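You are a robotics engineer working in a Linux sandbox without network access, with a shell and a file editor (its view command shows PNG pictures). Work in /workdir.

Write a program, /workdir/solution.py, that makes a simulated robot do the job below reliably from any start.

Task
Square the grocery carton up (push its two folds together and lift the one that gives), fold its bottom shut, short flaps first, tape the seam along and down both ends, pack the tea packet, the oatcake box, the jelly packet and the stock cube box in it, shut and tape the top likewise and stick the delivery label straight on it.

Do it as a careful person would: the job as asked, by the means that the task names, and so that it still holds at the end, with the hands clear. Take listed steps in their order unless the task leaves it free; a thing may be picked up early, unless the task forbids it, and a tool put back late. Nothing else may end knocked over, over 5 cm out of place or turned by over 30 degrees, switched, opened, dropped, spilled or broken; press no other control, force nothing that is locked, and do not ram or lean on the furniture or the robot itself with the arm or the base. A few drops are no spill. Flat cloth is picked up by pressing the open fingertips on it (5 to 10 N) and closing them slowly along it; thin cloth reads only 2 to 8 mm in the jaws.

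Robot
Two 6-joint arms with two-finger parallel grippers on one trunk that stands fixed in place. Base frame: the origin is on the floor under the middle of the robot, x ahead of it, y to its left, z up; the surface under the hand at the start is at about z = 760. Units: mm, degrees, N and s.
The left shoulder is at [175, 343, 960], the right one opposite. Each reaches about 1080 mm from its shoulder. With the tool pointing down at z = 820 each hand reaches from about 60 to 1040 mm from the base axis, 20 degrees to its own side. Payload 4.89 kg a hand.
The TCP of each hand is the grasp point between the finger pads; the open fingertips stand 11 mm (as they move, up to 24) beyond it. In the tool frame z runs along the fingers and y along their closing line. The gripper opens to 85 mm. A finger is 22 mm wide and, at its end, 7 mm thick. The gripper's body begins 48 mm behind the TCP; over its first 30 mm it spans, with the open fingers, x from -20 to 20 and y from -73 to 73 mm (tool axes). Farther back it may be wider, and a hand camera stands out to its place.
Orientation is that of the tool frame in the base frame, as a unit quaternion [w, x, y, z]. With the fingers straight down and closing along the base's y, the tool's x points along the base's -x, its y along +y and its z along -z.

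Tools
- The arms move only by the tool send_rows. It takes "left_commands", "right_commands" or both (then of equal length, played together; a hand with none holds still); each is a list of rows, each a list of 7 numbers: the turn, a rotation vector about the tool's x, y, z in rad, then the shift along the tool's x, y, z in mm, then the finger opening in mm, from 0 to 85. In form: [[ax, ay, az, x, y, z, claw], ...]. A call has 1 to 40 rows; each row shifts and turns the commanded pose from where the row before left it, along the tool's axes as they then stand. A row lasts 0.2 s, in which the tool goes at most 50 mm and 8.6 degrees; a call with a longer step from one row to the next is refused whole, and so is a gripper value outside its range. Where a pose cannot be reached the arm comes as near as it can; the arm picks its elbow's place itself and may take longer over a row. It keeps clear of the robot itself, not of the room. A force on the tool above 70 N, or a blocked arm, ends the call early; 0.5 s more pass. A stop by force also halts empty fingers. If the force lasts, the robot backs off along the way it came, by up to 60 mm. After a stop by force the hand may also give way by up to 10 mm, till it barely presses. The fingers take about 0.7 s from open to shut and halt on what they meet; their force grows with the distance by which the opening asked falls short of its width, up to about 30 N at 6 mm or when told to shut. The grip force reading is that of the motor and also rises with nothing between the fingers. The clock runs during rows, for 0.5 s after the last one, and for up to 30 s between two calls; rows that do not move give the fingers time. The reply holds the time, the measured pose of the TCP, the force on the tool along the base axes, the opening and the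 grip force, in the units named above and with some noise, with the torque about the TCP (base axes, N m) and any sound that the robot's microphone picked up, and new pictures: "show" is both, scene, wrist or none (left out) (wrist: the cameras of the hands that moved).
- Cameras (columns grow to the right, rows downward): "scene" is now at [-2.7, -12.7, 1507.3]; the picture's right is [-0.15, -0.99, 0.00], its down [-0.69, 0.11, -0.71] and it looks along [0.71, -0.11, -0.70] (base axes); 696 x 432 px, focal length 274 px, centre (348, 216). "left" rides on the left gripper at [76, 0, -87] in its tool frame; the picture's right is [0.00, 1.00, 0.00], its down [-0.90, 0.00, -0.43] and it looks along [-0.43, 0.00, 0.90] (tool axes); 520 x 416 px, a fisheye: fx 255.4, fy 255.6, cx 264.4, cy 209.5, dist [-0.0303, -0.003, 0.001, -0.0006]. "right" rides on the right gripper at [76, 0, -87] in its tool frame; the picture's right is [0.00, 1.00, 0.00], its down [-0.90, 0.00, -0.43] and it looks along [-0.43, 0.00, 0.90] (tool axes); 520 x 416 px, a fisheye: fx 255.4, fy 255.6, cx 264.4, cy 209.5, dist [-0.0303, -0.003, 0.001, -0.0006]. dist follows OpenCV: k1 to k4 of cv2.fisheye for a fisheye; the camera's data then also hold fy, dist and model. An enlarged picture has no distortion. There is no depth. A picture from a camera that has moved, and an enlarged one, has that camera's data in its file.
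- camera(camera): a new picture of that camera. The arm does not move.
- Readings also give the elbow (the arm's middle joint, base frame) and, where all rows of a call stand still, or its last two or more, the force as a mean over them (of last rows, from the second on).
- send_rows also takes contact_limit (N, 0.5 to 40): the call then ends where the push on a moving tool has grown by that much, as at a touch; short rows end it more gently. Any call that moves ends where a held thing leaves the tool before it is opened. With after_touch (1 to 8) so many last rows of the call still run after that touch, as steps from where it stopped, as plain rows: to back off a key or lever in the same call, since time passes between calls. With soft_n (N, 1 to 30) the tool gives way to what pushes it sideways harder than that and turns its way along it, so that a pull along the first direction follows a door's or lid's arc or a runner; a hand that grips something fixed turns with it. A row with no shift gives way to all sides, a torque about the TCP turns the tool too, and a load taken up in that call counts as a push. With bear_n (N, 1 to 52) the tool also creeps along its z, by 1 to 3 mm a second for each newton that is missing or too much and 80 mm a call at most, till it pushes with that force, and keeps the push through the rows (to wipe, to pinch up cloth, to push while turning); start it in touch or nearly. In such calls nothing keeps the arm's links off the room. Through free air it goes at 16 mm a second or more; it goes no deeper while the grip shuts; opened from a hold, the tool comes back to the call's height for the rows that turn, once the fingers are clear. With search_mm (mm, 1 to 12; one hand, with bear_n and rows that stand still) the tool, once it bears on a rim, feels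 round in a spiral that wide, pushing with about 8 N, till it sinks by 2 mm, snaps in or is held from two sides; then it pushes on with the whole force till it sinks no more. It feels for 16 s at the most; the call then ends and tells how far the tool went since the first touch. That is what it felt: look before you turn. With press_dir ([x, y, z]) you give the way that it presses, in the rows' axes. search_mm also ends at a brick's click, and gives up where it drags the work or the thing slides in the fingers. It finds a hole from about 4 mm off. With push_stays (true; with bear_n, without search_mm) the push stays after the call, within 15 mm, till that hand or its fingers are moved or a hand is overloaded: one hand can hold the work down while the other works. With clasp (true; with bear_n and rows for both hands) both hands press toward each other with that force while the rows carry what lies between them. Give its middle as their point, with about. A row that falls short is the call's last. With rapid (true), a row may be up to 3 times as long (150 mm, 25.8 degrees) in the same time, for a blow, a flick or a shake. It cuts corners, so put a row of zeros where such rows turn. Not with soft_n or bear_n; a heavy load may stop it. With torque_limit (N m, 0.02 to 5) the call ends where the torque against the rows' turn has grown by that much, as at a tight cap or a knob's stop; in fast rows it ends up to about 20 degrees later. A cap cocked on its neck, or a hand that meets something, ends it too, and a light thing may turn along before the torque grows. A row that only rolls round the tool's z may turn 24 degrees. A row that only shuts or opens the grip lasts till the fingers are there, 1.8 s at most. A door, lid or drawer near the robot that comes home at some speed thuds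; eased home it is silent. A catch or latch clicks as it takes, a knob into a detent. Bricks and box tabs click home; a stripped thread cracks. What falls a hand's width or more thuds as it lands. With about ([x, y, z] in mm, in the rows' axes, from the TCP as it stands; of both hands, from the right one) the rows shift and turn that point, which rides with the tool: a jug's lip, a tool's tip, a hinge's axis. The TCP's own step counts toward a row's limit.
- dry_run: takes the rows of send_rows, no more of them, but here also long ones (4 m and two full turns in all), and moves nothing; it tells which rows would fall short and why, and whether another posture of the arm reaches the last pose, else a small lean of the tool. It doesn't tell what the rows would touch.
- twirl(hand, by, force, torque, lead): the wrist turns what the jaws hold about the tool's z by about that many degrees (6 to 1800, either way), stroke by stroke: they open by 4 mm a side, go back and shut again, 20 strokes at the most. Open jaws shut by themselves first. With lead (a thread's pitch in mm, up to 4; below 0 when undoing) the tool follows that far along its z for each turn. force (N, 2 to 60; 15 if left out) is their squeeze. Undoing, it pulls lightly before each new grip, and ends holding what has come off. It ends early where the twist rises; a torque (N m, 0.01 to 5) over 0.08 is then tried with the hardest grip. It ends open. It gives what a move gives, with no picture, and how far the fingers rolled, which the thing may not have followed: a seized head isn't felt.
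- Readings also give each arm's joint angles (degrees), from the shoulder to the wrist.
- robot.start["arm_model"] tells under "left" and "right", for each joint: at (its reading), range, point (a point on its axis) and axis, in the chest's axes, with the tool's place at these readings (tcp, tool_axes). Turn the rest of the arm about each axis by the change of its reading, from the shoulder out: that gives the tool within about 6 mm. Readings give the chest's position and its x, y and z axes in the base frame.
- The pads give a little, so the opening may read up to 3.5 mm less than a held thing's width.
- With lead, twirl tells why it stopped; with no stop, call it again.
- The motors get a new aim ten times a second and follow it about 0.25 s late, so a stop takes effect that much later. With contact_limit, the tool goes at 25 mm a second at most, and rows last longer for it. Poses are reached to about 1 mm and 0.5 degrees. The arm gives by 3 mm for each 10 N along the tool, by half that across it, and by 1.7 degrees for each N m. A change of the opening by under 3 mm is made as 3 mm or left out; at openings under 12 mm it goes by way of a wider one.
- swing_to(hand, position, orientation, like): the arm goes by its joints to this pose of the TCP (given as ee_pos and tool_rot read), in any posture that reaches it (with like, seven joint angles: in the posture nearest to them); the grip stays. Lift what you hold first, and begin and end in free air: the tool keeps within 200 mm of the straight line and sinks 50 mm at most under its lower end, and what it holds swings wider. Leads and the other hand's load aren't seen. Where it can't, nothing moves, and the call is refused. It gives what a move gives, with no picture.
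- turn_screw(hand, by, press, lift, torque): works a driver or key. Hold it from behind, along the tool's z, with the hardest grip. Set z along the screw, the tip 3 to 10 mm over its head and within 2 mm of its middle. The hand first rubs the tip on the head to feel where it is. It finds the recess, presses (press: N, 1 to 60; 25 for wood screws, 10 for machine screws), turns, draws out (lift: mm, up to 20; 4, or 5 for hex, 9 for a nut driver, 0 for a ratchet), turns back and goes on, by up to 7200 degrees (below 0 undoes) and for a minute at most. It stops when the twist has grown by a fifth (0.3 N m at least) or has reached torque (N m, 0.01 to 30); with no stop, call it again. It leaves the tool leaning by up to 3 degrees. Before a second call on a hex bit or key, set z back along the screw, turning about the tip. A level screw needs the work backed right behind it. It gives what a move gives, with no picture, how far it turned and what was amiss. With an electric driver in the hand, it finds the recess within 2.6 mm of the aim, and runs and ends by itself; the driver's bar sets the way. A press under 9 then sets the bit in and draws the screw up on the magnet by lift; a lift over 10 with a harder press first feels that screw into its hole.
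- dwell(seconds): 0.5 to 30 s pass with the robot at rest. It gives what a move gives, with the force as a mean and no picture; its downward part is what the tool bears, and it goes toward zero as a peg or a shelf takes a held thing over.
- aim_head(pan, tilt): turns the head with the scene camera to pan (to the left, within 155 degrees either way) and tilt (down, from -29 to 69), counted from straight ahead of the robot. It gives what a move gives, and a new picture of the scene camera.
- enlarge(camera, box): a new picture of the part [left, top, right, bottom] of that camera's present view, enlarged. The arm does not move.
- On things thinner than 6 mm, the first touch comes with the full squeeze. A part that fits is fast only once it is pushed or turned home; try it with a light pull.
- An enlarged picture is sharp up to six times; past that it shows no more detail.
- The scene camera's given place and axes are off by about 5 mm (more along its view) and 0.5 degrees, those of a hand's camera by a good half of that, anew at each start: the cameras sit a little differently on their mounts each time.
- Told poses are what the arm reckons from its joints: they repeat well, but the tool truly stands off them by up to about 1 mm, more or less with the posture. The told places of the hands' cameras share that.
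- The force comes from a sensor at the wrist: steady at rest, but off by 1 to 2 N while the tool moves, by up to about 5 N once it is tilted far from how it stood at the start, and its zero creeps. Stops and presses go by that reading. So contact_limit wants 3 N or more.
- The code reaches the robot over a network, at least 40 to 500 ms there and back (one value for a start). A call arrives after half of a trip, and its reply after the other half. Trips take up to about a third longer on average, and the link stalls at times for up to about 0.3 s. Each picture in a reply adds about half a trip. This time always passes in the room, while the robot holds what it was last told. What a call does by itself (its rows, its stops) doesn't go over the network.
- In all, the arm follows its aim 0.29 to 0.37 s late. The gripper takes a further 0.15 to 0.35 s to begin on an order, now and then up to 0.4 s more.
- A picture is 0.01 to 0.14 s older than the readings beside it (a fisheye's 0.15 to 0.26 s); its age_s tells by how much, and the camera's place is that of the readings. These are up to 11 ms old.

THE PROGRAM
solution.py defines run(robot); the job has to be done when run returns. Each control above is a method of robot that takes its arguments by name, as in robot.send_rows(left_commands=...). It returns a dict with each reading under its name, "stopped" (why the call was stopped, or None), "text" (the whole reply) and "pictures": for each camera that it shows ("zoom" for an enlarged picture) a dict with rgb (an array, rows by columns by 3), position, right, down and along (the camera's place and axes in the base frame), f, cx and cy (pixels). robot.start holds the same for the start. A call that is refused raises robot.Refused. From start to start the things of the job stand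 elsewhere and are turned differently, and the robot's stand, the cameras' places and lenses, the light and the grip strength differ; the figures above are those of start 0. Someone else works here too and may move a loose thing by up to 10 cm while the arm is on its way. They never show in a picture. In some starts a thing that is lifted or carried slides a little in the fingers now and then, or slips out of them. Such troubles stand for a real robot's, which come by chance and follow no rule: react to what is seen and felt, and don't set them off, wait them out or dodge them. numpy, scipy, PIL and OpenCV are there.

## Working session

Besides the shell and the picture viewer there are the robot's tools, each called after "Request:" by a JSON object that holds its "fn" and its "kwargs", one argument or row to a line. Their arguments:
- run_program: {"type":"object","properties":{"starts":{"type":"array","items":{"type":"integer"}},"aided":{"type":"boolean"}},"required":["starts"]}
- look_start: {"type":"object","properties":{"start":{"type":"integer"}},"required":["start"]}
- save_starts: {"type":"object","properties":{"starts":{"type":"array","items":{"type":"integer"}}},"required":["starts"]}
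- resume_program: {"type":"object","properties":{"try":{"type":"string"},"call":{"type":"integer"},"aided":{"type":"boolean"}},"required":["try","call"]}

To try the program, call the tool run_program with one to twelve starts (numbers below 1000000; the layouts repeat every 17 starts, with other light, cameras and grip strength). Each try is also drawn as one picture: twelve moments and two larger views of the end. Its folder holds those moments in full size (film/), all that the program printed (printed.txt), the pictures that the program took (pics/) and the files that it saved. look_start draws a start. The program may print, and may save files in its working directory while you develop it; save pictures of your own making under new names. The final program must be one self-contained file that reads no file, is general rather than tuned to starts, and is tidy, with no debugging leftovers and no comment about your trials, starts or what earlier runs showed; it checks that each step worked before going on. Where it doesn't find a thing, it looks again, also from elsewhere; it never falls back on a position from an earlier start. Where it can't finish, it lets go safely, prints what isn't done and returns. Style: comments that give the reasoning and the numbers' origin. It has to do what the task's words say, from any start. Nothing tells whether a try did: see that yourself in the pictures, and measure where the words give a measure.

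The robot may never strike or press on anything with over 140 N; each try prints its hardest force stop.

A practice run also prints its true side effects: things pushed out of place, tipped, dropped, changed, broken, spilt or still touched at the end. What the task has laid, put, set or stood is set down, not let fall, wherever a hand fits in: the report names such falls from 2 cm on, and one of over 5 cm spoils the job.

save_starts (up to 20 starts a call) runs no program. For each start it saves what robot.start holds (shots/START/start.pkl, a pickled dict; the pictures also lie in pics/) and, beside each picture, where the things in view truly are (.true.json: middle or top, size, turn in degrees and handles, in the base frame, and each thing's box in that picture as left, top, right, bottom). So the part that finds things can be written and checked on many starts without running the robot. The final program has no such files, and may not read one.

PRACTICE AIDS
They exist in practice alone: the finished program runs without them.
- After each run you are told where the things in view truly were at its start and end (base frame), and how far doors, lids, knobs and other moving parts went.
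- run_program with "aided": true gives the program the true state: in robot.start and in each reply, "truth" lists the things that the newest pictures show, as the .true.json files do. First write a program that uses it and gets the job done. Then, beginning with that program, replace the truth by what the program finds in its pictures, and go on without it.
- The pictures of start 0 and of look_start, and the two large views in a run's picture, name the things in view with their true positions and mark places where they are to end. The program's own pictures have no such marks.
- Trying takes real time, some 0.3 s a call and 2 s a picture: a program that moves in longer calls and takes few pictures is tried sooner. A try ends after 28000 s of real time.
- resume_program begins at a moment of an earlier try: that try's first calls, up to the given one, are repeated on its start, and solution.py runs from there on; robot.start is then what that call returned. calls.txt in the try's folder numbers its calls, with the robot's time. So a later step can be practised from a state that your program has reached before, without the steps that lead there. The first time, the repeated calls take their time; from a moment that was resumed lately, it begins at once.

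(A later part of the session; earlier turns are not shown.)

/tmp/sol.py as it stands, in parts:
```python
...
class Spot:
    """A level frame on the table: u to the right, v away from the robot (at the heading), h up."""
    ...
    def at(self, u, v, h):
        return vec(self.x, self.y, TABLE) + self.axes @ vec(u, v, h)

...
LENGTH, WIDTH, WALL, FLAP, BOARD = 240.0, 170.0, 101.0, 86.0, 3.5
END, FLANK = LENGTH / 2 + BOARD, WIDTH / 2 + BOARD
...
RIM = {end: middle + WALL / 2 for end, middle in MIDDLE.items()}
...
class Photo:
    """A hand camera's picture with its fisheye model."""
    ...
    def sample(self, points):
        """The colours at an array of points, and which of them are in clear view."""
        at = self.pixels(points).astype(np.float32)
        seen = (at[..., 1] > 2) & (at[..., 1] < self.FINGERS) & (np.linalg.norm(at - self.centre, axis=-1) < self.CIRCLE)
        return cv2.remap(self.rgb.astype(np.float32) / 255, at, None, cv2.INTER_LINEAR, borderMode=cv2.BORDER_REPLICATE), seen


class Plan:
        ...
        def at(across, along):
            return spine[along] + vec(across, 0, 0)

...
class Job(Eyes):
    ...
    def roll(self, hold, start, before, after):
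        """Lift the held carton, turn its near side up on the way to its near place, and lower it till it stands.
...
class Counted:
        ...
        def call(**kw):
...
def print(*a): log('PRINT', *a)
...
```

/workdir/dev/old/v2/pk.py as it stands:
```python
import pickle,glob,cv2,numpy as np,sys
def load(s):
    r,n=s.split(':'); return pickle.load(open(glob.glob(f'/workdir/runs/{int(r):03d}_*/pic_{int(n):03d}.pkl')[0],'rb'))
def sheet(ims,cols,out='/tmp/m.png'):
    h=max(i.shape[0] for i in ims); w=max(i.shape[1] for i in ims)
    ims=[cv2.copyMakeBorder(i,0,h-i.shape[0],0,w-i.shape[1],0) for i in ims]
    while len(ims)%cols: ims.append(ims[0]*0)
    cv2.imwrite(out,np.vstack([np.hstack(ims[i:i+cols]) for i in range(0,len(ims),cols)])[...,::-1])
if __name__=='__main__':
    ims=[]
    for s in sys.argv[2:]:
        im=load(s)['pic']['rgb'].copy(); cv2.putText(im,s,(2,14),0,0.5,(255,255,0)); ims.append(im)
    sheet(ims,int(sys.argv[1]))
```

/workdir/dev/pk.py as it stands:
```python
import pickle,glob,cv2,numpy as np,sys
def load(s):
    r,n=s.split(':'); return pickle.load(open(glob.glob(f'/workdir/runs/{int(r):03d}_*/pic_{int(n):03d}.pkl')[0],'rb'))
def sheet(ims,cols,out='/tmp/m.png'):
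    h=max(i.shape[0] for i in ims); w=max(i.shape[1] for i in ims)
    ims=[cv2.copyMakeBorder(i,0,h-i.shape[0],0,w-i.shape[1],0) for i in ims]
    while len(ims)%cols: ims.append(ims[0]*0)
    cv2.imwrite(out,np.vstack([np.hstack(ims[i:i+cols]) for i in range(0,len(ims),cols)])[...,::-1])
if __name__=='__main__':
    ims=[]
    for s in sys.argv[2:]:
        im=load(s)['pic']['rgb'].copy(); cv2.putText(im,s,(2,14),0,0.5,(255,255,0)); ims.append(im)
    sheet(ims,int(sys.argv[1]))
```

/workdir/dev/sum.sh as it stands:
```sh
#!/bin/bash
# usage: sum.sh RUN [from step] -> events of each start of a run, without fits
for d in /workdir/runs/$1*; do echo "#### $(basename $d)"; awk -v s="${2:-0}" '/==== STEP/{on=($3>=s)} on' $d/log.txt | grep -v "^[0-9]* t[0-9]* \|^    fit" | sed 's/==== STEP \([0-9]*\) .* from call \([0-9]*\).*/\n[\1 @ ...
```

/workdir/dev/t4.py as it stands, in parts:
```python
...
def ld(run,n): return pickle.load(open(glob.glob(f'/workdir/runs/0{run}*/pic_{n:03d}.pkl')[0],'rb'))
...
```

Request:
{"fn": "run_program", "kwargs": {
  "starts": [7,2,12],
  "aided": true
}}

```text
start 7: the program ran to its end; ended at 818 s after 284 calls; force stops 0; side effects: none; picture: runs/046_start7/film.png
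truly, at the start (base frame, mm): tea packet middle [707.0, 249.0, 784.0], turned -89.0 degrees; grocery carton inside top [760.0, -19.0, 848.0], turned -100.0 degrees; oatcake box middle [786.0, 248.0, 784.0], turned -93.0 degrees; jelly packet middle [865.0, 247.0, 778.0], turned -90.0 degrees; stock cube box middle [944.0, 246.0, 777.0], turned -94.0 degrees; delivery label middle [846.0, -570.0, 835.0], turned -90.0 degrees; grocery carton back bottom flap middle [683.0, -178.0, 772.0], turned to 0.0 degrees (shut 90.0, open 0.0); grocery carton back wall middle [776.0, -194.0, 772.0], turned to 178.0 degrees (shut 90.0, open 0.0); grocery carton front bottom flap middle [712.0, -11.0, 762.0], turned to 0.0 degrees (shut 90.0, open 0.0); grocery carton left bottom flap middle [722.0, 23.0, 769.0], turned to 0.0 degrees (shut 90.0, open 0.0); grocery carton left wall middle [810.0, 8.0, 769.0], turned to 2.0 degrees (shut 90.0, open 0.0); grocery carton back top flap middle [868.0, -210.0, 772.0], turned to 0.0 degrees (shut 90.0, open 0.0); grocery carton front top flap middle [897.0, -42.0, 762.0], turned to 0.0 degrees (shut 90.0, open 0.0); red tape gun middle [828.0, -397.0, 789.0], turned -1.0 degrees; grocery carton left top flap middle [899.0, -7.0, 769.0], turned to 0.0 degrees (shut 90.0, open 0.0); grocery tray middle [826.0, 247.0, 766.0], turned -91.0 degrees
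truly, at the end (base frame, mm): grocery carton middle [654.0, -50.0, 896.0], turned -63.0 degrees; tea packet middle [707.0, 249.0, 784.0], turned -89.0 degrees; grocery carton inside top [731.0, -10.0, 941.0], turned -63.0 degrees; oatcake box middle [786.0, 248.0, 784.0], turned -93.0 degrees; jelly packet middle [865.0, 247.0, 778.0], turned -90.0 degrees; stock cube box middle [944.0, 246.0, 777.0], turned -94.0 degrees; delivery label middle [846.0, -570.0, 835.0], turned -90.0 degrees; grocery carton front bottom flap middle [685.0, -35.0, 974.0], turned to 51.9 degrees (shut 90.0, open 0.0); grocery carton back bottom flap middle [779.0, 14.0, 974.0], turned to 51.9 degrees (shut 90.0, open 0.0); grocery carton right bottom flap middle [768.0, -80.0, 945.0], turned to 87.5 degrees (shut 90.0, open 0.0); grocery carton left bottom flap middle [695.0, 60.0, 945.0], turned to 87.5 degrees (shut 90.0, open 0.0); grocery carton right wall middle [788.0, -118.0, 896.0], turned to 89.8 degrees (shut 90.0, open 0.0); grocery carton back wall middle [809.0, 30.0, 896.0], turned to 90.2 degrees (shut 90.0, open 0.0); grocery carton front top flap middle [655.0, -50.0, 803.0], turned to 1.1 degrees (shut 90.0, open 0.0); grocery carton right top flap middle [788.0, -119.0, 807.0], turned to 0.1 degrees (shut 90.0, open 0.0); red tape gun middle [832.0, -405.0, 789.0], turned 1.0 degrees
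truly, parts that move: grocery carton back bottom flap turns from 90 (shut) to 0 (open) degrees: 0 at the start, -0.5 to 90.3 on the way, 51.9 at the end; grocery carton back wall turns from 90 (shut) to 0 (open) degrees: 178 at the start, 45 to 178 on the way, 90.2 at the end; grocery carton front bottom flap turns from 90 (shut) to 0 (open) degrees: 0 at the start, 0 to 90.3 on the way, 51.9 at the end; grocery carton left bottom flap turns from 90 (shut) to 0 (open) degrees: 0 at the start, -0.7 to 96 on the way, 87.5 at the end; grocery carton left wall turns from 90 (shut) to 0 (open) degrees: 2 at the start, 2 to 135 on the way, 88.7 at the end; grocery carton back top flap turns from 90 (shut) to 0 (open) degrees: 0 at the start, 0 to 1.1 on the way, 1.1 at the end; grocery carton front top flap turns from 90 (shut) to 0 (open) degrees: 0 at the start, 0 to 1.9 on the way, 1.1 at the end; grocery carton left top flap turns from 90 (shut) to 0 (open) degrees: 0 at the start, -0.1 to 0 on the way, -0.1 at the end

start 2: the program ran to its end; ended at 867 s after 274 calls; force stops 0; side effects: none; picture: runs/046_start2/film.png
truly, at the start (base frame, mm): tea packet middle [637.0, 320.0, 784.0], turned -89.0 degrees; grocery carton inside top [704.0, 68.0, 848.0], turned -99.0 degrees; oatcake box middle [716.0, 319.0, 784.0], turned -93.0 degrees; jelly packet middle [795.0, 318.0, 778.0], turned -90.0 degrees; stock cube box middle [874.0, 317.0, 777.0], turned -94.0 degrees; delivery label middle [794.0, -493.0, 835.0], turned -94.0 degrees; grocery carton back bottom flap middle [628.0, -92.0, 772.0], turned to 0.0 degrees (shut 90.0, open 0.0); grocery carton back wall middle [720.0, -107.0, 772.0], turned to 178.0 degrees (shut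 90.0, open 0.0); grocery carton left bottom flap middle [665.0, 110.0, 769.0], turned to 0.0 degrees (shut 90.0, open 0.0); grocery carton front bottom flap middle [655.0, 76.0, 762.0], turned to 0.0 degrees (shut 90.0, open 0.0); red tape gun middle [758.0, -327.0, 789.0], turned -1.0 degrees; grocery tray middle [755.0, 318.0, 766.0], turned -91.0 degrees; grocery carton back top flap middle [813.0, -122.0, 772.0], turned to 0.0 degrees (shut 90.0, open 0.0); grocery carton left wall middle [753.0, 95.0, 769.0], turned to 2.0 degrees (shut 90.0, open 0.0)
truly, at the end (base frame, mm): grocery carton middle [595.0, -19.0, 896.0], turned -62.0 degrees; tea packet middle [637.0, 320.0, 784.0], turned -89.0 degrees; grocery carton inside top [672.0, 22.0, 941.0], turned -62.0 degrees; oatcake box middle [716.0, 319.0, 784.0], turned -93.0 degrees; jelly packet middle [795.0, 318.0, 778.0], turned -90.0 degrees; stock cube box middle [874.0, 317.0, 777.0], turned -94.0 degrees; delivery label middle [794.0, -493.0, 835.0], turned -94.0 degrees; grocery carton front bottom flap middle [625.0, -3.0, 974.0], turned to 52.0 degrees (shut 90.0, open 0.0); grocery carton back bottom flap middle [719.0, 46.0, 974.0], turned to 51.9 degrees (shut 90.0, open 0.0); grocery carton right bottom flap middle [709.0, -48.0, 945.0], turned to 87.5 degrees (shut 90.0, open 0.0); grocery carton left bottom flap middle [636.0, 91.0, 945.0], turned to 87.5 degrees (shut 90.0, open 0.0); grocery carton right wall middle [729.0, -86.0, 896.0], turned to 89.9 degrees (shut 90.0, open 0.0); grocery carton back wall middle [749.0, 62.0, 896.0], turned to 90.1 degrees (shut 90.0, open 0.0); grocery carton left wall middle [616.0, 130.0, 896.0], turned to 89.9 degrees (shut 90.0, open 0.0); grocery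 carton front top flap middle [596.0, -18.0, 803.0], turned to 1.4 degrees (shut 90.0, open 0.0); grocery carton right top flap middle [729.0, -86.0, 807.0], turned to 0.1 degrees (shut 90.0, open 0.0)
truly, parts that move: grocery carton back bottom flap turns from 90 (shut) to 0 (open) degrees: 0 at the start, -0.5 to 90.3 on the way, 51.9 at the end; grocery carton back wall turns from 90 (shut) to 0 (open) degrees: 178 at the start, 45 to 178 on the way, 90.1 at the end; grocery carton left bottom flap turns from 90 (shut) to 0 (open) degrees: 0 at the start, -0.7 to 96.5 on the way, 87.5 at the end; grocery carton front bottom flap turns from 90 (shut) to 0 (open) degrees: 0 at the start, 0 to 90.3 on the way, 52 at the end; grocery carton back top flap turns from 90 (shut) to 0 (open) degrees: 0 at the start, 0 to 1.3 on the way, 0.9 at the end; grocery carton left wall turns from 90 (shut) to 0 (open) degrees: 2 at the start, 2 to 135 on the way, 89.9 at the end; grocery carton left top flap turns from 90 (shut) to 0 (open) degrees: 0 at the start, -0.1 to 0 on the way, -0.1 at the end; grocery carton front top flap turns from 90 (shut) to 0 (open) degrees: 0 at the start, 0 to 1.4 on the way, 1.4 at the end

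start 12: the program ran to its end; ended at 932 s after 333 calls; force stops 0; side effects: none; picture: runs/046_start12/film.png
truly, at the start (base frame, mm): grocery carton middle [742.0, 1.0, 762.0], turned -91.0 degrees; tea packet middle [637.0, 249.0, 784.0], turned -89.0 degrees; grocery carton inside top [698.0, 2.0, 848.0], turned -91.0 degrees; oatcake box middle [716.0, 248.0, 784.0], turned -93.0 degrees; jelly packet middle [795.0, 247.0, 778.0], turned -90.0 degrees; stock cube box middle [874.0, 246.0, 777.0], turned -94.0 degrees; delivery label middle [710.0, -580.0, 835.0], turned -89.0 degrees; grocery tray middle [755.0, 248.0, 766.0], turned -91.0 degrees; red tape gun middle [758.0, -397.0, 789.0], turned -1.0 degrees; grocery carton back bottom flap middle [646.0, -167.0, 772.0], turned to 0.0 degrees (shut 90.0, open 0.0); grocery carton back wall middle [740.0, -168.0, 772.0], turned to 178.0 degrees (shut 90.0, open 0.0); grocery carton back top flap middle [834.0, -170.0, 772.0], turned to 0.0 degrees (shut 90.0, open 0.0); grocery carton left wall middle [743.0, 36.0, 769.0], turned to 2.0 degrees (shut 90.0, open 0.0); grocery carton left bottom flap middle [653.0, 38.0, 769.0], turned to 0.0 degrees (shut 90.0, open 0.0); label feeder middle [736.0, -580.0, 797.0], turned -89.0 degrees; grocery carton left top flap middle [832.0, 35.0, 769.0], turned to 0.0 degrees (shut 90.0, open 0.0)
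truly, at the end (base frame, mm): grocery carton middle [616.0, -75.0, 896.0], turned -62.0 degrees; tea packet middle [637.0, 249.0, 784.0], turned -89.0 degrees; grocery carton inside top [692.0, -34.0, 941.0], turned -62.0 degrees; oatcake box middle [716.0, 248.0, 784.0], turned -93.0 degrees; jelly packet middle [795.0, 247.0, 778.0], turned -90.0 degrees; stock cube box middle [874.0, 246.0, 777.0], turned -94.0 degrees; delivery label middle [710.0, -580.0, 835.0], turned -89.0 degrees; grocery carton right wall middle [750.0, -142.0, 896.0], turned to 89.9 degrees (shut 90.0, open 0.0); grocery carton right bottom flap middle [729.0, -104.0, 943.0], turned to 90.0 degrees (shut 90.0, open 0.0); grocery carton right top flap middle [749.0, -142.0, 807.0], turned to 0.1 degrees (shut 90.0, open 0.0); red tape gun middle [760.0, -408.0, 789.0], turned -2.0 degrees; grocery carton front bottom flap middle [654.0, -55.0, 947.0], turned to 90.2 degrees (shut 90.0, open 0.0); grocery carton back bottom flap middle [731.0, -14.0, 947.0], turned to 90.2 degrees (shut 90.0, open 0.0); grocery carton back wall middle [769.0, 6.0, 896.0], turned to 90.1 degrees (shut 90.0, open 0.0); grocery carton left bottom flap middle [656.0, 35.0, 943.0], turned to 90.0 degrees (shut 90.0, open 0.0); grocery box leaflet middle [1011.0, -90.0, 893.0], turned -91.0 degrees
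truly, parts that move: grocery carton back bottom flap turns from 90 (shut) to 0 (open) degrees: 0 at the start, -0.3 to 90.3 on the way, 90.2 at the end; grocery carton back wall turns from 90 (shut) to 0 (open) degrees: 178 at the start, 45 to 178 on the way, 90.1 at the end; grocery carton back top flap turns from 90 (shut) to 0 (open) degrees: 0 at the start, 0 to 1.4 on the way, 1.4 at the end; grocery carton left wall turns from 90 (shut) to 0 (open) degrees: 2 at the start, 2 to 135 on the way, 89.9 at the end; grocery carton left bottom flap turns from 90 (shut) to 0 (open) degrees: 0 at the start, 0 to 96.7 on the way, 90 at the end; grocery carton left top flap turns from 90 (shut) to 0 (open) degrees: 0 at the start, -0.1 to 0 on the way, -0.1 at the end; grocery carton front bottom flap turns from 90 (shut) to 0 (open) degrees: 0 at the start, 0 to 90.3 on the way, 90.2 at the end; grocery carton front top flap turns from 90 (shut) to 0 (open) degrees: 0 at the start, 0 to 1.1 on the way, 0.1 at the end
```

```bash
cd /workdir/dev; ./sum.sh 046 | cut -c1-1500
```

```text
#### 046_start12
;[0 @0];tea 0.5,1.5 1.6;tea -0.3,-1.7 -0.6; OFFSET {'left': ([ 0.4, -1.6, 0. ]), 'right': ([0., 0., 0.])};gun 0.6,-2.2 0.0;gun 2.2,4.5 -0.1; OFFSET {'left': ([ 0.4, -1.6, 0. ]), 'right': ([-0.9, 3.3, 0. ])}
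[1 @20];flat -1.5,0.7 0.8;flat -1.2,1.2 0.7;skewed 0.3,1.4 0.2
[2 @49];skewed -0.2,0.2 0.3;square 1.8,2.5 -0.0
[3 @65];square 1.8,2.9 -0.2; MOVED grocery carton 742.0,1.0,762.0,-91.0,0.0 -> 580.0,-32.0,896.0,-89.0,90.0;bottom open -0.5,1.0 0.5
[4 @82];bottom open -0.5,1.0 0.3; MOVED grocery carton 580.0,-32.0,896.0,-89.0,90.0 -> 613.0,-79.0,896.0,-62.0,90.0;bottom open -0.1,1.2 0.0;bottom ajar -1.5,0.1 0.9
[5 @121];bottom ajar -0.9,0.7 0.6;gun 1.2,1.3 -0.1; GUN turn 19.3 grip [-185.7 36.7 5.1] [0. 0. 0.] true handle [-235.4 36.1 -1.1]; MOVED red tape gun 758.0,-399.0,789.0,-1.0,0.0 -> 841.0,-294.0,976.0,119.0,90.0; GUN turn 19.9 grip [-185.2 36. 6.5] [ 0.8 0. -2.1] true handle [-234.7 36.2 0.5];PRINT Trouble: the right hand found nothing to press on; MOVED grocery carton 616.0,-80.0,896.0,-61.0,90.0 -> 609.0,-67.0,896.0,-61.0,90.0; MOVED red tape gun 841.0,-294.0,976.0,119.0,90.0 -> 757.0,-399.0,989.0,-1.0,0.0; GUN turn 19.8 grip [-185.3 36.5 7. ] [ 0.8 0. -2.1] true handle [-235.1 35.9 0.7]; MOVED red tape gun 757.0,-399.0,989.0,-1.0,0.0 -> 760.0,-400.0,789.0,-1.0,0.0;bottom ajar -0.1,0.3 0.6;gun 0.3,1.4 -0.1; GUN turn 19.1 grip [-185.7 36.4 5.4] [0. 0. 0.] true handle [-235.5 36.1 -0.7]; MOVED red tape gun 760.0,-402.0,789.0,-1.0,0.0 -> 833.0,-279.0,976.0,119.0,91.0; GUN turn 19.8 grip [-185.2 35.9 6.4] [ 0.7 0. -2. ] true handle [-234.9 36. 0. ];PRINT Trouble: the right hand found nothing to press on; MOVED grocery carton 609.0,-67.0,896.0,-61.0,90.0 -> 602.0,-54.0,896.0,-60.0,90.0; MOVED red tape gun 833.0,-279.0,976.0,119.0,91.0 -> 759.0,-403.0,989.0,-1.0,0.0; GUN turn 19.7 grip [-186.2 36.3 6.9] [ 0.7 0. -2. ] true handle [-235.5 35.7 0. ]; MOVED red tape gun 759.0,-403.0,989.0,-1.0,0.0 -> 759.0,-402.0,789.0,-1.0,0.0;bottom ajar 0.6,-0.0 0.8; MOVED grocery carton 602.0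,-54.0,896.0,-60.0,90.0 -> 615.0,-77.0,896.0,-63.0,90.0;bottom ajar -1.3,0.4 0.5;gun 1.4,1.0 -0.3; GUN tu
#### 046_start2
;[0 @0];tea 2.7,-0.3 -1.0;tea -0.5,-0.9 0.1; OFFSET {'left': ([ 1.6, -0.4, 0. ]), 'right': ([0., 0., 0.])};gun -0.1,-4.2 0.5;gun -0.6,4.8 0.5; OFFSET {'left': ([ 1.6, -0.4, 0. ]), 'right': ([0.2, 4.5, 0. ])}
[1 @20];flat 3.4,-0.3 -0.8;skewed 1.6,-0.8 0.0
[2 @40];skewed 1.5,-0.2 0.0;square 2.2,-0.8 -0.1
[3 @56];square 1.8,-1.3 -0.1; MOVED grocery carton 748.0,61.0,762.0,-99.0,0.0 -> 576.0,-4.0,896.0,-90.0,90.0;bottom open 2.1,-0.1 -0.3
[4 @73];bottom open 1.5,0.1 -0.1; MOVED grocery carton 576.0,-4.0,896.0,-90.0,90.0 -> 611.0,-51.0,896.0,-62.0,90.0;bottom open 2.1,0.2 -0.5;bottom ajar -0.4,-2.6 -0.3
[5 @112];bottom ajar -0.9,-1.0 -0.3; MOVED grocery carton 611.0,-51.0,896.0,-62.0,90.0 -> 614.0,-56.0,896.0,-61.0,90.0;gun -0.6,0.3 0.5; MOVED red tape gun 758.0,-327.0,789.0,-1.0,0.0 -> 756.0,-323.0,789.0,3.0,0.0; GUN turn 20.0 grip [-186.2 34.2 5.6] [0. 0. 0.] true handle [-233.9 33.8 -2.2]; MOVED red tape gun 756.0,-323.0,789.0,3.0,0.0 -> 829.0,-272.0,976.0,118.0,90.0; GUN turn 20.1 grip [-187.2 35.4 7.5] [ 0.8 0. -2.2] true handle [-235.7 35.1 -0.3];PRINT Trouble: the right hand found nothing to press on; MOVED grocery carton 614.0,-56.0,896.0,-61.0,90.0 -> 607.0,-41.0,896.0,-61.0,90.0; MOVED red tape gun 829.0,-272.0,976.0,118.0,90.0 -> 755.0,-324.0,989.0,4.0,0.0; GUN turn 20.3 grip [-186.3 34.7 7.8] [ 0.8 0. -2.2] true handle [-235. 33.7 0.2];bottom ajar 0.5,-1.1 -0.4; MOVED red tape gun 755.0,-324.0,989.0,4.0,0.0 -> 756.0,-323.0,789.0,4.0,0.0;gun 0.2,1.1 -0.3; GUN turn 19.8 grip [-186.5 34.5 4.5] [0. 0. 0.] true handle [-234.9 34. -2.5]; MOVED red tape gun 756.0,-324.0,789.0,4.0,0.0 -> 823.0,-260.0,977.0,118.0,90.0; GUN turn 19.4 grip [-187.3 35.3 7.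 ] [ 0.8 0. -2.2] true handle [-236.1 35.6 0.6];PRINT Trouble: the right hand found nothing to press on; MOVED grocery carton 607.0,-41.0,896.0,-61.0,90.0 -> 598.0,-27.0,896.0,-62.0,90.0; MOVED red tape gun 823.0,-260.0,977.0,118.0,90.0 -> 756.0,-324.0,988.0,4.0,0.0; GUN turn 19.7 grip [-186.5 34.6 7.2] [ 0.8 0. -2.2] true handle [-234. 34.4 -0.2];bottom ajar 0.6,-1.5 -0.6; MOVED grocery carton 598.0,-27.0,896.0,-62.0,90.0 
#### 046_start7
;[0 @0];tea 1.1,0.2 -0.6;tea 0.4,0.2 -0.1; OFFSET {'left': ([0.4, 0. , 0. ]), 'right': ([0., 0., 0.])};gun -1.6,3.5 0.8;gun 3.7,-2.6 0.4; OFFSET {'left': ([0.4, 0. , 0. ]), 'right': ([-2.6, -3.1, 0. ])}
[1 @20];flat -0.8,1.4 0.0;skewed 1.2,1.3 -0.4
[2 @43];skewed 1.1,1.8 -0.6;square 1.2,0.6 -0.8
[3 @65];square 1.2,1.0 -0.8; MOVED grocery carton 804.0,-27.0,762.0,-100.0,0.0 -> 636.0,-31.0,896.0,-90.0,90.0;bottom open 0.5,0.0 0.0
[4 @82];bottom open 1.1,0.0 -0.6; MOVED grocery carton 636.0,-31.0,896.0,-90.0,90.0 -> 670.0,-78.0,896.0,-61.0,90.0;bottom open 0.8,0.7 -0.8;bottom ajar 0.5,-0.6 -0.3
[5 @121];bottom ajar -0.1,-0.6 -0.3;gun 1.2,0.5 0.6; GUN turn 19.8 grip [-184.9 35. 5.4] [0. 0. 0.] true handle [-234. 34.9 -1.8]; MOVED red tape gun 828.0,-398.0,789.0,0.0,0.0 -> 886.0,-296.0,975.0,118.0,90.0; GUN turn 20.1 grip [-185.6 34.4 6.4] [ 0.7 0. -2. ] true handle [-234.1 34.9 -0.9];PRINT Trouble: the right hand found nothing to press on; MOVED grocery carton 671.0,-78.0,896.0,-62.0,90.0 -> 663.0,-63.0,896.0,-62.0,90.0; MOVED red tape gun 886.0,-296.0,975.0,118.0,90.0 -> 827.0,-398.0,989.0,0.0,0.0; GUN turn 20.0 grip [-185. 34.6 7.3] [ 0.7 0. -2. ] true handle [-234.3 34.3 0. ];bottom ajar -0.3,-0.8 -0.2; MOVED red tape gun 827.0,-398.0,989.0,0.0,0.0 -> 828.0,-400.0,789.0,-1.0,0.0;gun 1.6,0.5 0.6; GUN turn 19.5 grip [-185.7 35.1 6.1] [0.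 0. 0.] true handle [-234.4 35.3 -1.5]; MOVED red tape gun 828.0,-401.0,789.0,0.0,0.0 -> 877.0,-282.0,975.0,117.0,90.0; GUN turn 19.9 grip [-186.2 34.4 7.2] [ 0.9 0. -2.4] true handle [-234.6 34.4 -0.6];PRINT Trouble: the right hand found nothing to press on; MOVED grocery carton 663.0,-63.0,896.0,-62.0,90.0 -> 654.0,-49.0,896.0,-62.0,90.0; MOVED red tape gun 877.0,-282.0,975.0,117.0,90.0 -> 827.0,-400.0,989.0,0.0,0.0; GUN turn 19.9 grip [-185.6 34.9 8.1] [ 0.9 0. -2.4] true handle [-233.4 34.3 -0. ];bottom ajar 0.2,-0.4 0.1; MOVED grocery carton 654.0,-49.0,896.0,-62.0,90.0 -> 671.0,-78.0,896.0,-62.0,90.0;bottom ajar 0.0,-0.7 0.3; MOVED red tape gun 827.0,-400.0,989.0,0.0,0.0 -> 830.0,-401.0,789.0,0.0,0.0;gun 2.2,-0.2 0.1; GUN turn 
```

```bash
cd /workdir/dev; awk '/STEP 5/{on=1} on' ../runs/046_start7/log.txt | grep -v "^    fit" | sed -n 8,32p | cut -c1-230; echo; grep -n "tape" ../runs/038_start0/log.txt | sed -n 1,26p | cut -c1-200
```

```text
127 t395 see:704<take_gun:1114 |r 737,-484,995 F-0.3,0.0,0.7 w85
128 t0 see:704<take_gun:1114 camera fbf=52 in [747.0, -37.0, 941.0] y-62.0 lbf=88 rbf=88 rtf=0 rw=89
   SEEN tape gun tape gun err 1.2,0.5 0.6
129 t400 take_gun:1118<tape:1136 |r 784,-416,841 F0.4,0.4,1.4 w44
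130 t403 take_gun:1120<tape:1136 |r 783,-415,796 F0.6,0.7,1.2 w44
131 t405 grip:269<take_gun:1122 |r 783,-415,796 F-1.0,0.6,1.5 w22
132 t406 measure_gun:1105<measure_gun:1390 |r 783,-415,796 F-0.1,0.8,0.9 w22
133 t0 measure_gun:1105<measure_gun:1390 camera bw=91 fbf=52 ftf=2 in [747.0, -37.0, 941.0] y-62.0 lbf=88 rbf=88 rtf=0
   GUN turn 19.8 grip [-184.9   35.     5.4] err [0. 0. 0.] true handle [-234.    34.9   -1.8]
134 t408 take_gun:1130<tape:1136 |r 783,-415,826 F0.0,0.4,-3.4 w22
135 t411 take_gun:1131<tape:1136 |r 783,-416,1096 F0.5,0.2,-4.1 w22
136 t418 tape:1146 |r 886,-312,1021 F0.7,0.6,-2.1 w22
137 t422 tape:1147 |l 708,34,1034 F-0.5,0.3,-1.1 w66
138 t426 tape:1148 |l 709,33,967 e0.0,-0.7,7.9 F0.5,-1.3,13.0 w68
139 t427 measure_gun:1105<measure_gun:1390 |l 709,33,967 e0.0,-0.7,7.9 F0.4,-1.4,13.3 w68 |r 886,-313,1021 F0.9,0.4,-2.3 w22
140 t0 measure_gun:1105<measure_gun:1390 camera bbf=90 bw=91 fbf=90 in [748.0, -37.0, 941.0] y-62.0 lbf=90 rbf=90 rtf=0 rw=89
    MOVED red tape gun 828.0,-398.0,789.0,0.0,0.0 -> 886.0,-296.0,975.0,118.0,90.0
   GUN turn 20.1 grip [-185.6   34.4    6.4] err [ 0.7  0.  -2. ] true handle [-234.1   34.9   -0.9]
141 t429 tape:1150 |l 709,33,967 e0.0,-0.7,7.8 F0.6,-1.4,13.1 w68 |r 876,-295,1021 F0.9,0.5,-2.6 w22
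142 t430 tare:280<tape:1151 |l 709,33,967 e0.0,-0.7,7.8 F0.6,-1.1,13.3 w68 |r 876,-295,1021 F0.8,0.4,-2.5 w22
143 t432 bear:300<tape:1152 |l 709,33,967 e0.0,-0.7,7.8 F0.4,-1.4,13.0 w68 |r 875,-293,1022 F0.8,0.1,-2.0 w22
144 t433 bear:300<tape:1152 |l 709,33,967 e0.0,-0.7,7.8 F0.6,-1.0,13.2 w68 |r 873,-290,1021 F0.6,0.4,-2.3 w22
145 t435 bear:300<tape:1152 |l 709,33,967 e-0.1,-0.6,7.8 F-0.2,-0.6,13.4 w68 |r 872,-288,1022 e-0.1,-1.6,0.6 F1.9,-2.2,-1.9 w22
146 t436 bear:300<tape:1152 |l 709,34,967 e-0.1,-0.3,7.8 F-0.2,0.1,13.4 w68 |r 872,-287,1022 e0.3,-2.3,0.3 F2.7,-3.3,-1.6 w22 heard: rip
PRINT Trouble: the right hand found nothing to press on

1:==== STEP 6 tape the bottom from call 91 real 38558
5:95 t274 rest:367<tape:658 |l 560,400,1101 F0.2,-0.7,0.1 w85
8:98 t283 take_gun:630<tape:659 |r 711,-416,841 F-0.7,-1.0,0.8 w44
9:99 t285 take_gun:632<tape:659 |r 712,-414,795 F-0.4,-1.0,1.0 w44
11:101 t289 take_gun:641<tape:659 |r 712,-415,826 F-0.4,-0.8,-3.5 w22
12:102 t292 take_gun:642<tape:659 |r 712,-414,1096 F0.0,-0.7,-3.0 w22
13:103 t299 tape:669 |r 838,-296,1014 e0.0,1.5,-0.6 F-1.6,-1.4,-1.7 w22
14:104 t0 measure_gun:327<tape:670 camera bbf=44 bw=91 fbf=52 in [697.0, -39.0, 941.0] y-60.0 rbf=88 rtf=0 rw=89
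16:105 t303 tape:671 |l 656,33,1032 e0.5,0.4,-1.7 F0.9,-0.1,1.8 w66
17:106 t307 tape:672 |l 658,32,967 e2.4,0.2,7.7 F0.5,-1.2,20.0 w68
18:107 t308 tape:673 |l 658,32,967 e2.2,0.1,7.7 F0.7,-0.2,20.4 w68 |r 834,-289,1014 F-1.4,-1.3,-2.2 w22
19:108 t310 bear:273<tape:675 |l 658,32,967 e2.2,0.1,7.7 F1.0,-0.7,20.3 w68 |r 834,-289,1014 F-1.2,-1.4,-1.9 w22
20:109 t311 bear:283<tape:675 |l 658,32,967 e2.2,0.1,7.7 F0.3,-0.4,20.3 w68 |r 833,-287,1014 F-1.2,-1.0,-1.6 w22
21:110 t313 bear:283<tape:675 |l 658,32,967 e2.2,0.1,7.7 F0.9,-0.3,20.6 w68 |r 831,-286,1014 F0.0,-3.9,-2.2 w22
22:111 t314 bear:283<tape:675 |l 658,32,967 e2.2,0.1,7.7 F0.6,-0.3,20.5 w68 |r 831,-285,1014 F0.2,-4.9,-2.2 w22
23:112 t316 bear:283<tape:675 |l 658,32,967 e2.2,0.1,7.7 F0.9,-0.1,20.0 w68 |r 831,-285,1014 e1.2,-1.5,0.3 F0.8,-5.7,-1.4 w22
24:113 t319 tape:676 |l 658,32,967 e2.1,0.2,7.7 F0.4,0.9,20.3 w68 |r 830,-284,1066 F0.6,-5.2,-2.2 w22 heard: rip, rip
25:114 t328 tape:678 |l 658,32,967 e2.2,0.1,7.7 F1.0,-0.3,20.0 w68 |r 775,-190,1147 F-1.2,-1.7,-2.3 w22
26:115 t329 tape:678 |l 658,32,967 e2.1,0.1,7.7 F0.7,-0.5,20.0 w68 |r 767,-175,1150 F-1.3,-1.5,-2.4 w22
27:116 t330 tape:679 |l 658,32,967 e2.2,0.1,7.7 F0.5,-0.3,20.1 w68 |r 763,-169,1149 F-1.5,-1.9,-2.2 w22
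28:117 t332 bear:273<tape:680 |l 658,32,967 e2.1,0.1,7.7 F0.9,-0.3,20.3 w68 |r 763,-169,1149 F-1.5,-1.7,-2.0 w22
29:118 t333 bear:283<tape:680 |l 658,32,967 e2.1,0.1,7.7 F0.9,-0.3,20.3 w68 |r 763,-169,1146 e-1.8,0.8,-0.8 F-1.4,-1.6,-0.7 w22
30:119 t335 bear:283<tape:680 |l 658,32,967 e2.1,0.1,7.7 F1.0,-0.4,20.2 w68 |r 763,-170,1146 e-1.4,0.3,2.0 F-1.2,-2.5,6.5 w22 heard: rip
31:120 t339 tape:681 |l 658,32,967 e2.1,0.1,7.7 F1.4,-0.8,20.0 w68 |r 711,-79,1146 e-1.9,0.5,2.3 F-0.8,-2.4,6.4 w22 heard: rip, rip, rip
32:121 t341 tape:682 |l 651,44,994 e25.4,-40.7,-25.0 F0.8,0.0,1.8 w66 stopped in row 4 (left hand): the held thing left the tool
33:122 t342 tape:682 |l 626,84,1019 F1.1,0.0,1.8 w66
```

```bash
cd /workdir/dev; awk '/STEP 5/{on=1} on' ../runs/046_start12/log.txt | grep -v "^    fit" | tail -130 | grep -v "GUN\|camera" | cut -c1-170 | tail -95
```

```text
244 t697 bear:300<tape:1158 |l 654,36,967 e0.9,-0.1,8.0 F-0.8,-1.2,15.6 w68 |r 755,-171,1147 e0.1,1.1,3.2 F-0.4,-4.0,0.7 w22
245 t701 stroke:307<tape:1159 |l 654,36,967 e0.9,-0.1,8.0 F-1.0,-0.8,15.7 w68 |r 731,-125,1147 e0.2,1.3,3.1 F0.1,-4.4,0.9 w22 heard: rip, rip
246 t705 stroke:307<tape:1159 |l 654,36,967 e0.9,-0.1,8.0 F-0.9,-0.8,15.4 w68 |r 707,-79,1147 e0.7,1.5,3.1 F-0.3,-4.5,1.6 w22 heard: rip, rip
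247 t706 tape:1161 |l 648,47,995 e22.4,-42.7,-24.2 F0.3,-1.8,-0.8 w66 stopped in row 4 (left hand): the held thing left the tool
248 t708 tape:1161 |l 625,89,1019 F0.1,-1.3,-0.4 w66 |r 706,-81,1147 e-0.6,-0.2,2.8 F0.1,-3.5,1.0 w22
249 t711 tape:1165 |l 560,400,1160 F0.6,-1.0,0.1 w85
250 t716 stroke:307<tape:1166 |r 677,-26,1147 e-0.7,-0.5,3.1 F0.1,-4.3,1.0 w22 heard: rip, rip
251 t720 stroke:307<tape:1166 |r 647,29,1147 e-1.0,-0.1,3.0 F-0.4,-4.8,4.2 w22 heard: rip, rip
252 t723 tape:1167 |r 573,172,1100 F-0.8,-4.0,-3.4 w22
253 t728 tape:1168 |l 713,80,987 e0.8,0.9,-1.9 F1.7,-2.3,-1.8 w0
254 t729 tare:280<tape:1169 |l 713,80,987 e0.7,0.9,-1.8 F1.5,-2.7,-1.5 w0
255 t730 bear:300<tape:1170 |l 713,80,979 e0.6,0.9,-2.0 F1.6,-2.8,-1.4 w0
256 t732 bear:300<tape:1170 |l 713,80,972 F1.0,-2.8,1.9 w0
257 t734 bear:300<tape:1170 |l 713,80,972 e1.1,1.4,6.6 F-0.5,-2.3,19.7 w0
258 t735 bear:300<tape:1170 |l 714,81,972 e1.7,1.9,9.0 F-0.7,-2.4,24.9 w0
259 t742 tape:1172 |l 714,81,972 e2.0,2.1,9.0 F0.6,-2.3,25.3 w0 |r 543,228,1039 F-0.5,-3.5,-7.5 w22
260 t743 tare:280<tape:1173 |l 714,81,972 e2.0,2.1,9.0 F0.6,-2.3,24.9 w0 |r 543,228,1039 F-0.5,-3.5,-7.4 w22
261 t745 bear:300<tape:1174 |l 714,81,972 e2.0,2.1,9.0 F0.7,-2.4,25.2 w0 |r 544,225,1038 e-0.9,-0.0,-1.9 F-0.9,-3.0,-7.9 w22
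262 t746 bear:300<tape:1174 |l 714,81,972 e2.0,2.1,9.0 F0.5,-2.6,24.8 w0 |r 546,223,1038 e-0.6,0.3,-1.5 F-1.3,-2.1,-7.8 w22
263 t748 bear:300<tape:1174 |l 714,81,972 e2.0,2.1,9.0 F1.3,-2.8,24.8 w0 |r 546,222,1038 e-1.4,1.5,-1.8 F-3.2,1.4,-7.2 w22 heard: rip
264 t749 bear:300<tape:1174 |l 714,81,972 e2.0,2.0,9.0 F0.9,-2.7,24.6 w0 |r 546,222,1038 e-2.0,1.7,-2.0 F-3.1,1.9,-7.1 w22
265 t751 bear:300<tape:1174 |l 714,81,972 e2.0,2.0,9.0 F1.0,-3.0,24.6 w0 |r 546,221,1039 e-2.1,1.7,-1.1 F-3.6,3.2,-7.0 w22
266 t753 stroke:307<tape:1175 |l 714,81,972 e2.1,2.0,9.0 F1.1,-3.0,24.6 w0 |r 546,221,1025 e-2.2,1.5,-0.8 F-3.4,2.3,-6.9 w22 heard: rip
267 t755 stroke:307<tape:1175 |l 714,81,972 e2.1,2.0,9.0 F1.4,-2.8,24.8 w0 |r 546,221,1012 e-1.7,1.5,-0.7 F-2.8,2.6,-7.0 w22
268 t757 stroke:307<tape:1175 |l 714,81,972 e2.1,2.0,9.0 F1.3,-3.1,24.4 w0 |r 547,221,998 e-1.6,1.3,-1.0 F-4.1,3.5,-6.5 w22 heard: rip
269 t760 tape:1176 |l 714,81,972 e2.1,2.0,9.0 F1.2,-3.0,24.3 w0 |r 492,325,1007 e-0.4,-0.9,-2.1 F-0.3,-3.4,-8.0 w22 heard: snap
270 t762 tape:1177 |l 714,80,986 e1.4,0.9,-1.8 F2.1,-2.9,-1.6 w0 |r 528,260,1007 e0.9,-0.0,-2.0 F-1.0,-3.1,-8.0 w22
271 t767 tape:1178 |l 560,400,1160 F1.9,-1.7,0.1 w85 |r 528,260,1007 e0.8,-0.1,-1.9 F-0.7,-3.3,-7.8 w22
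272 t772 tape:1179 |r 834,-326,1160 e-1.3,-0.6,1.7 F-0.8,-3.4,-6.2 w22
273 t779 put_back:821<tape:1180 |r 714,-421,998 F-1.0,-1.1,-5.3 w22
274 t780 measure_gun:1105<measure_gun:1390 |r 714,-421,998 F-1.0,-1.3,-5.5 w22
    MOVED red tape gun 831.0,-296.0,976.0,116.0,91.0 -> 759.0,-405.0,989.0,-1.0,0.0
276 t783 put_back:825<tape:1180 |r 715,-420,821 F-1.3,-1.9,-4.9 w22
277 t786 touch:274<put_back:826 |r 715,-420,797 e0.3,0.1,5.6 F-0.8,-1.2,-2.7 w22 stopped in row 15 (right hand): TOUCH
278 t788 grip:269<put_back:828 |r 714,-420,797 F-1.2,-1.4,-0.9 w44
279 t790 put_back:829<tape:1180 |r 715,-421,897 F-1.2,-1.7,-2.0 w44
280 t797 rest:660<see_carton:710 |r 559,-400,1100 F-0.2,-0.5,-0.5 w85
281 t802 see_carton:710<is_taped:1184 |l 632,-68,1157 F0.5,-0.8,-0.2 w85
282 t803 see_carton:710<is_taped:1184 |l 632,-68,1157 F0.2,-0.7,-0.1 w85
   SEEN carton bottom shut err -0.1,0.8 0.4
    bare 0 45 44 45 45 45 45 45 45 45 46 46 47 47 48 48 50 51 50 51 52 53 54 54 54 55 56 56 57 57 57 57 57 56 55 54 54 53 53 51
284 t808 is_taped:1189 |l 519,154,1013 F1.0,-1.3,0.4 w85
285 t809 is_taped:1189 |l 519,154,1014 F1.2,-1.5,0.2 w85
    bare 0 74 75 75 78 79 78
287 t816 rest:660<is_taped:1189 |l 559,400,1099 F0.9,-1.0,0.2 w85
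288 t822 is_taped:1189 |r 752,-288,1013 F-0.6,-0.8,-0.2 w85
289 t822 is_taped:1189 |r 752,-288,1013 F-0.7,-0.7,-0.1 w85
    MOVED red tape gun 759.0,-405.0,989.0,-1.0,0.0 -> 760.0,-405.0,789.0,-2.0,0.0
    bare 16 82 85 87 86 88 87
291 t827 see:704<take_gun:1114 |r 671,-485,995 F-0.7,-0.7,0.5 w85
292 t828 see:704<take_gun:1114 |r 671,-485,996 F-0.4,-0.8,0.6 w85
   SEEN tape gun tape gun err 1.6,1.4 0.2
294 t833 take_gun:1118<tape:1136 |r 716,-422,841 F-1.2,-1.7,-0.9 w44
295 t836 take_gun:1120<tape:1136 |r 715,-422,796 F-1.3,-1.6,-0.5 w44
296 t838 grip:269<take_gun:1122 |r 715,-422,796 F-0.4,-1.1,-0.5 w22
297 t839 measure_gun:1105<measure_gun:1390 |r 715,-422,796 F-0.6,-2.2,-0.5 w22
299 t841 take_gun:1130<tape:1136 |r 715,-423,826 F-1.2,-1.7,-5.7 w22
300 t844 take_gun:1131<tape:1136 |r 715,-422,1096 F-1.0,-1.8,-5.5 w22
301 t851 tape:1146 |r 834,-312,1021 F-0.7,-3.7,-5.8 w22
302 t856 tape:1147 |l 655,36,1032 e-0.1,0.3,-1.6 F0.4,-1.7,-0.6 w66 |r 834,-312,1020 F-0.7,-3.5,-6.0 w22
303 t859 tape:1148 |l 656,37,968 e0.5,0.4,8.5 F-2.0,-1.0,20.7 w68 |r 834,-312,1021 F-0.8,-3.3,-6.3 w22
304 t860 measure_gun:1105<measure_gun:1390 |l 656,37,968 e0.5,0.4,8.5 F-2.0,-0.6,20.4 w68 |r 834,-312,1021 F-0.8,-3.3,-6.1 w22
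    MOVED red tape gun 760.0,-406.0,789.0,-1.0,0.0 -> 833.0,-296.0,975.0,117.0,90.0
306 t862 tape:1150 |l 656,37,968 e0.4,0.4,8.6 F-0.8,-2.0,19.6 w68 |r 822,-294,1021 F-0.3,-3.5,-6.1 w22
307 t864 tare:280<tape:1151 |l 656,37,968 e0.4,0.4,8.6 F-0.8,-2.5,19.7 w68 |r 822,-294,1021 F-0.3,-3.4,-6.1 w22
308 t865 bear:300<tape:1152 |l 656,37,968 e0.4,0.4,8.5 F-0.7,-2.2,19.7 w68 |r 821,-292,1021 F-0.3,-4.0,-6.0 w22
309 t866 bear:300<tape:1152 |l 656,37,968 e0.4,0.4,8.5 F-0.9,-2.2,19.4 w68 |r 819,-289,1021 F-0.4,-3.9,-6.3 w22
310 t868 bear:300<tape:1152 |l 656,37,968 e0.4,0.4,8.5 F-1.2,-2.5,19.7 w68 |r 819,-286,1021 F0.1,-5.2,-6.0 w22
311 t870 bear:300<tape:1152 |l 656,37,968 e0.4,0.4,8.5 F-1.3,-2.3,20.1 w68 |r 818,-286,1022 F0.9,-7.1,-6.1 w22 heard: rip
PRINT Trouble: the right hand found nothing to press on
312 t872 grip:269<withdraw:801 |l 656,37,969 F-0.3,-1.7,-0.5 w78 |r 818,-284,1021 e0.1,1.6,-1.1 F-0.7,-4.0,-6.3 w22
313 t874 withdraw:806 |l 645,57,1008 e0.1,-0.2,-9.5 F0.0,-2.6,-0.9 w78 |r 818,-284,1021 e0.1,1.6,-1.0 F-0.7,-4.0,-6.2 w22
314 t876 withdraw:806 |r 834,-316,1063 e0.5,1.4,-1.7 F-1.2,-3.3,-6.6 w22
315 t880 rest:660<withdraw:807 |l 559,400,1101 F1.1,-1.4,-0.2 w85 |r 834,-315,1062 e0.6,1.6,-1.8 F-1.1,-3.0,-6.1 w22
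316 t888 put_back:821<withdraw:809 |r 714,-422,996 F-1.3,-1.5,-4.8 w22 heard: snap
317 t889 measure_gun:1105<measure_gun:1390 |r 714,-422,997 F-1.2,-1.6,-5.0 w22
    MOVED red tape gun 833.0,-296.0,975.0,117.0,90.0 -> 760.0,-407.0,990.0,-2.0,0.0
319 t892 put_back:825<withdraw:809 |r 714,-423,820 F-1.3,-1.5,-5.3 w22
320 t895 touch:274<put_back:826 |r 715,-423,796 e0.0,-1.0,6.1 F-2.8,-1.2,-1.2 w22 stopped in row 15 (right hand): TOUCH
321 t897 grip:269<put_back:828 |r 715,-423,796 F-1.6,-1.5,-1.1 w44
322 t898 put_back:829<withdraw:809 |r 714,-423,895 F-1.0,-1.5,-2.1 w44
323 t906 rest:660<withdraw:810 |r 560,-399,1101 F-0.4,-0.1,-0.6 w85
324 t911 see_carton:710<is_taped:1184 |l 635,-68,1157 F0.7,-1.0,-0.4 w85
325 t912 see_carton:710<is_taped:1184 |l 635,-67,1157 F0.6,-0.8,-0.4 w85
   SEEN carton bottom shut err 0.4,1.1 0.7
    bare 0 45 44 44 45 45 45 45 44 45 45 46 47 48 48 48 48 49 50 52 51 52 53 54 55 55 56 56 58 57 57 57 57 55 54 54 53 53 51 51
327 t917 is_taped:1189 |l 518,155,1013 F1.6,-1.3,0.0 w85
328 t918 is_taped:1189 |l 518,155,1013 F1.4,-1.3,0.1 w85
    bare 0 68 69 73 74 75 77
330 t925 rest:660<is_taped:1189 |l 559,400,1101 F1.0,-1.1,0.1 w85
331 t931 is_taped:1189 |r 754,-285,1014 F-1.2,-0.6,0.1 w85
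332 t932 is_taped:1189 |r 754,-285,1014 F-1.1,-0.6,-0.1 w85
    MOVED red tape gun 760.0,-407.0,990.0,-2.0,0.0 -> 760.0,-408.0,789.0,-2.0,0.0
    bare 16 84 87 88 90 90 90
GAVE UP tape the bottom
```

```bash
cd /workdir/dev; cat > pv.py <<'E'
# usage: pv.py cols scale RUNPREFIX:call[:x0,y0,x1,y1] ...
import sys,pickle,glob,cv2,numpy as np
from pk import sheet
ims=[]; k=float(sys.argv[2])
for s in sys.argv[3:]:
    p=s.split(':'); im=pickle.load(open(sorted(glob.glob(f'/workdir/runs/{p[0]}*/pic_{int(p[1]):03d}.pkl'))[0],'rb'))['pic']['rgb']
    x0,y0,x1,y1=map(int,p[2].split(',')) if len(p)>2 else (0,0,520,280)
    im=cv2.resize(im[y0:y1,x0:x1],None,fx=k,fy=k,interpolation=cv2.INTER_CUBIC); cv2.putText(im,':'.join(p[:2]),(2,14),0,0.5,(255,255,0)); ims.append(im)
sheet(ims,int(sys.argv[1]))
E
python3 pv.py 2 1.3 046_start12:283 046_start12:286 046_start12:290 046_start12:305
```

```text
(no output)
```

View /tmp/m.png

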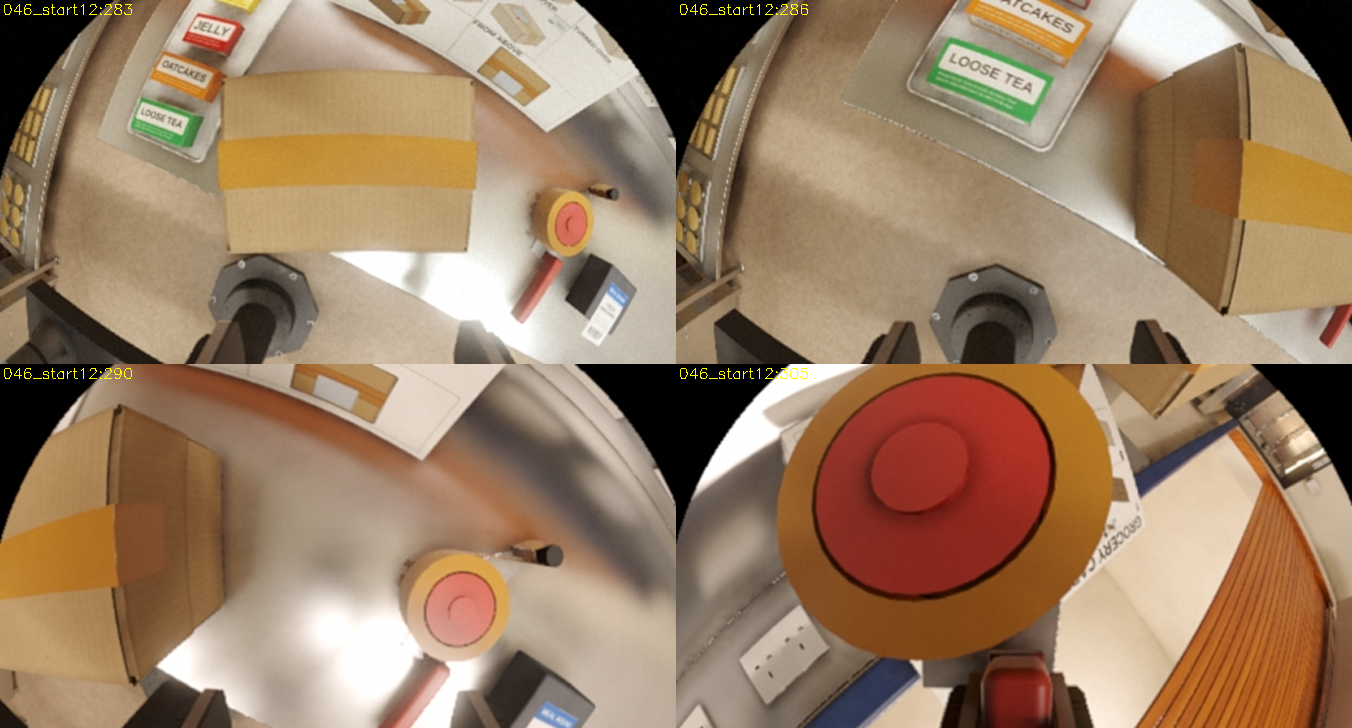

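```bash
cd /workdir/dev; cat > t5.py <<'E'
from t4 import *
def prof(run,n,s,end='bottom',hs=range(2,70,4)):
    d=ld(run,n); ph=Photo(d['pic'],0); st=d['state']; ph.eye=ph.eye+Rotation.from_quat(np.roll(d['now'][('left' if s<=0 else 'right')+'_tool_rot'],-1)).apply(st['offset']['left' if s<=0 else 'right']); c=Spot(*st['carton'][1:]); top=RIM[end]+BOARD/2
    track=[(s*END,top-k) for k in hs] if s else [(u,top) for u in range(-116,117,14)]
    rgb,_=ph.sample(np.array([[c.at(u,v*q,h) for v in (8,12,16,36,40,44) for q in (-1,1)] for u,h in track])); t,b=(p.mean(1) for p in np.split(rgb,2,axis=1)); r=t/b
    print(run,n,'board',(b.mean(0)*255).round(),'\n  R ',(100*r[:,0]).round().astype(int),'\n  G/R',(100*r[:,1]/r[:,0]).round().astype(int),'\n  B/R',(100*r[:,2]/r[:,0]).round().astype(int))
if __name__=='__main__':
    prof('46_start12',286,-1); prof('46_start12',290,1); prof('46_start12',283,0)
E
python3 t5.py
```

```text
46_start12 286 board [119.  85.  49.] 
  R  [104  95 113 107 110 110 113 113 113 112 112 111 111 112 111 108 104] 
  G/R [ 89  80  87  87  87  89  89  89  88  89  89  90  89  90  90  93 100] 
  B/R [67 64 77 75 75 74 78 79 79 78 77 79 79 80 79 87 98]
46_start12 290 board [116.  77.  44.] 
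  R  [ 99 116 111 110 112 111 110 111 112 111 111 110 110 110 105  98  96] 
  G/R [85 90 90 91 91 91 91 91 92 91 91 92 92 92 94 97 98] 
  B/R [72 83 84 85 86 87 86 86 89 87 89 88 89 91 93 94 96]
46_start12 283 board [187. 157. 112.] 
  R  [124 108 106 105 104 103 104 106 105 104 103 102 103 102 104 105 104] 
  G/R [89 88 88 87 87 87 88 88 88 88 88 88 89 89 89 89 89] 
  B/R [45 46 46 45 46 47 48 51 52 54 55 56 57 57 56 54 53]
```

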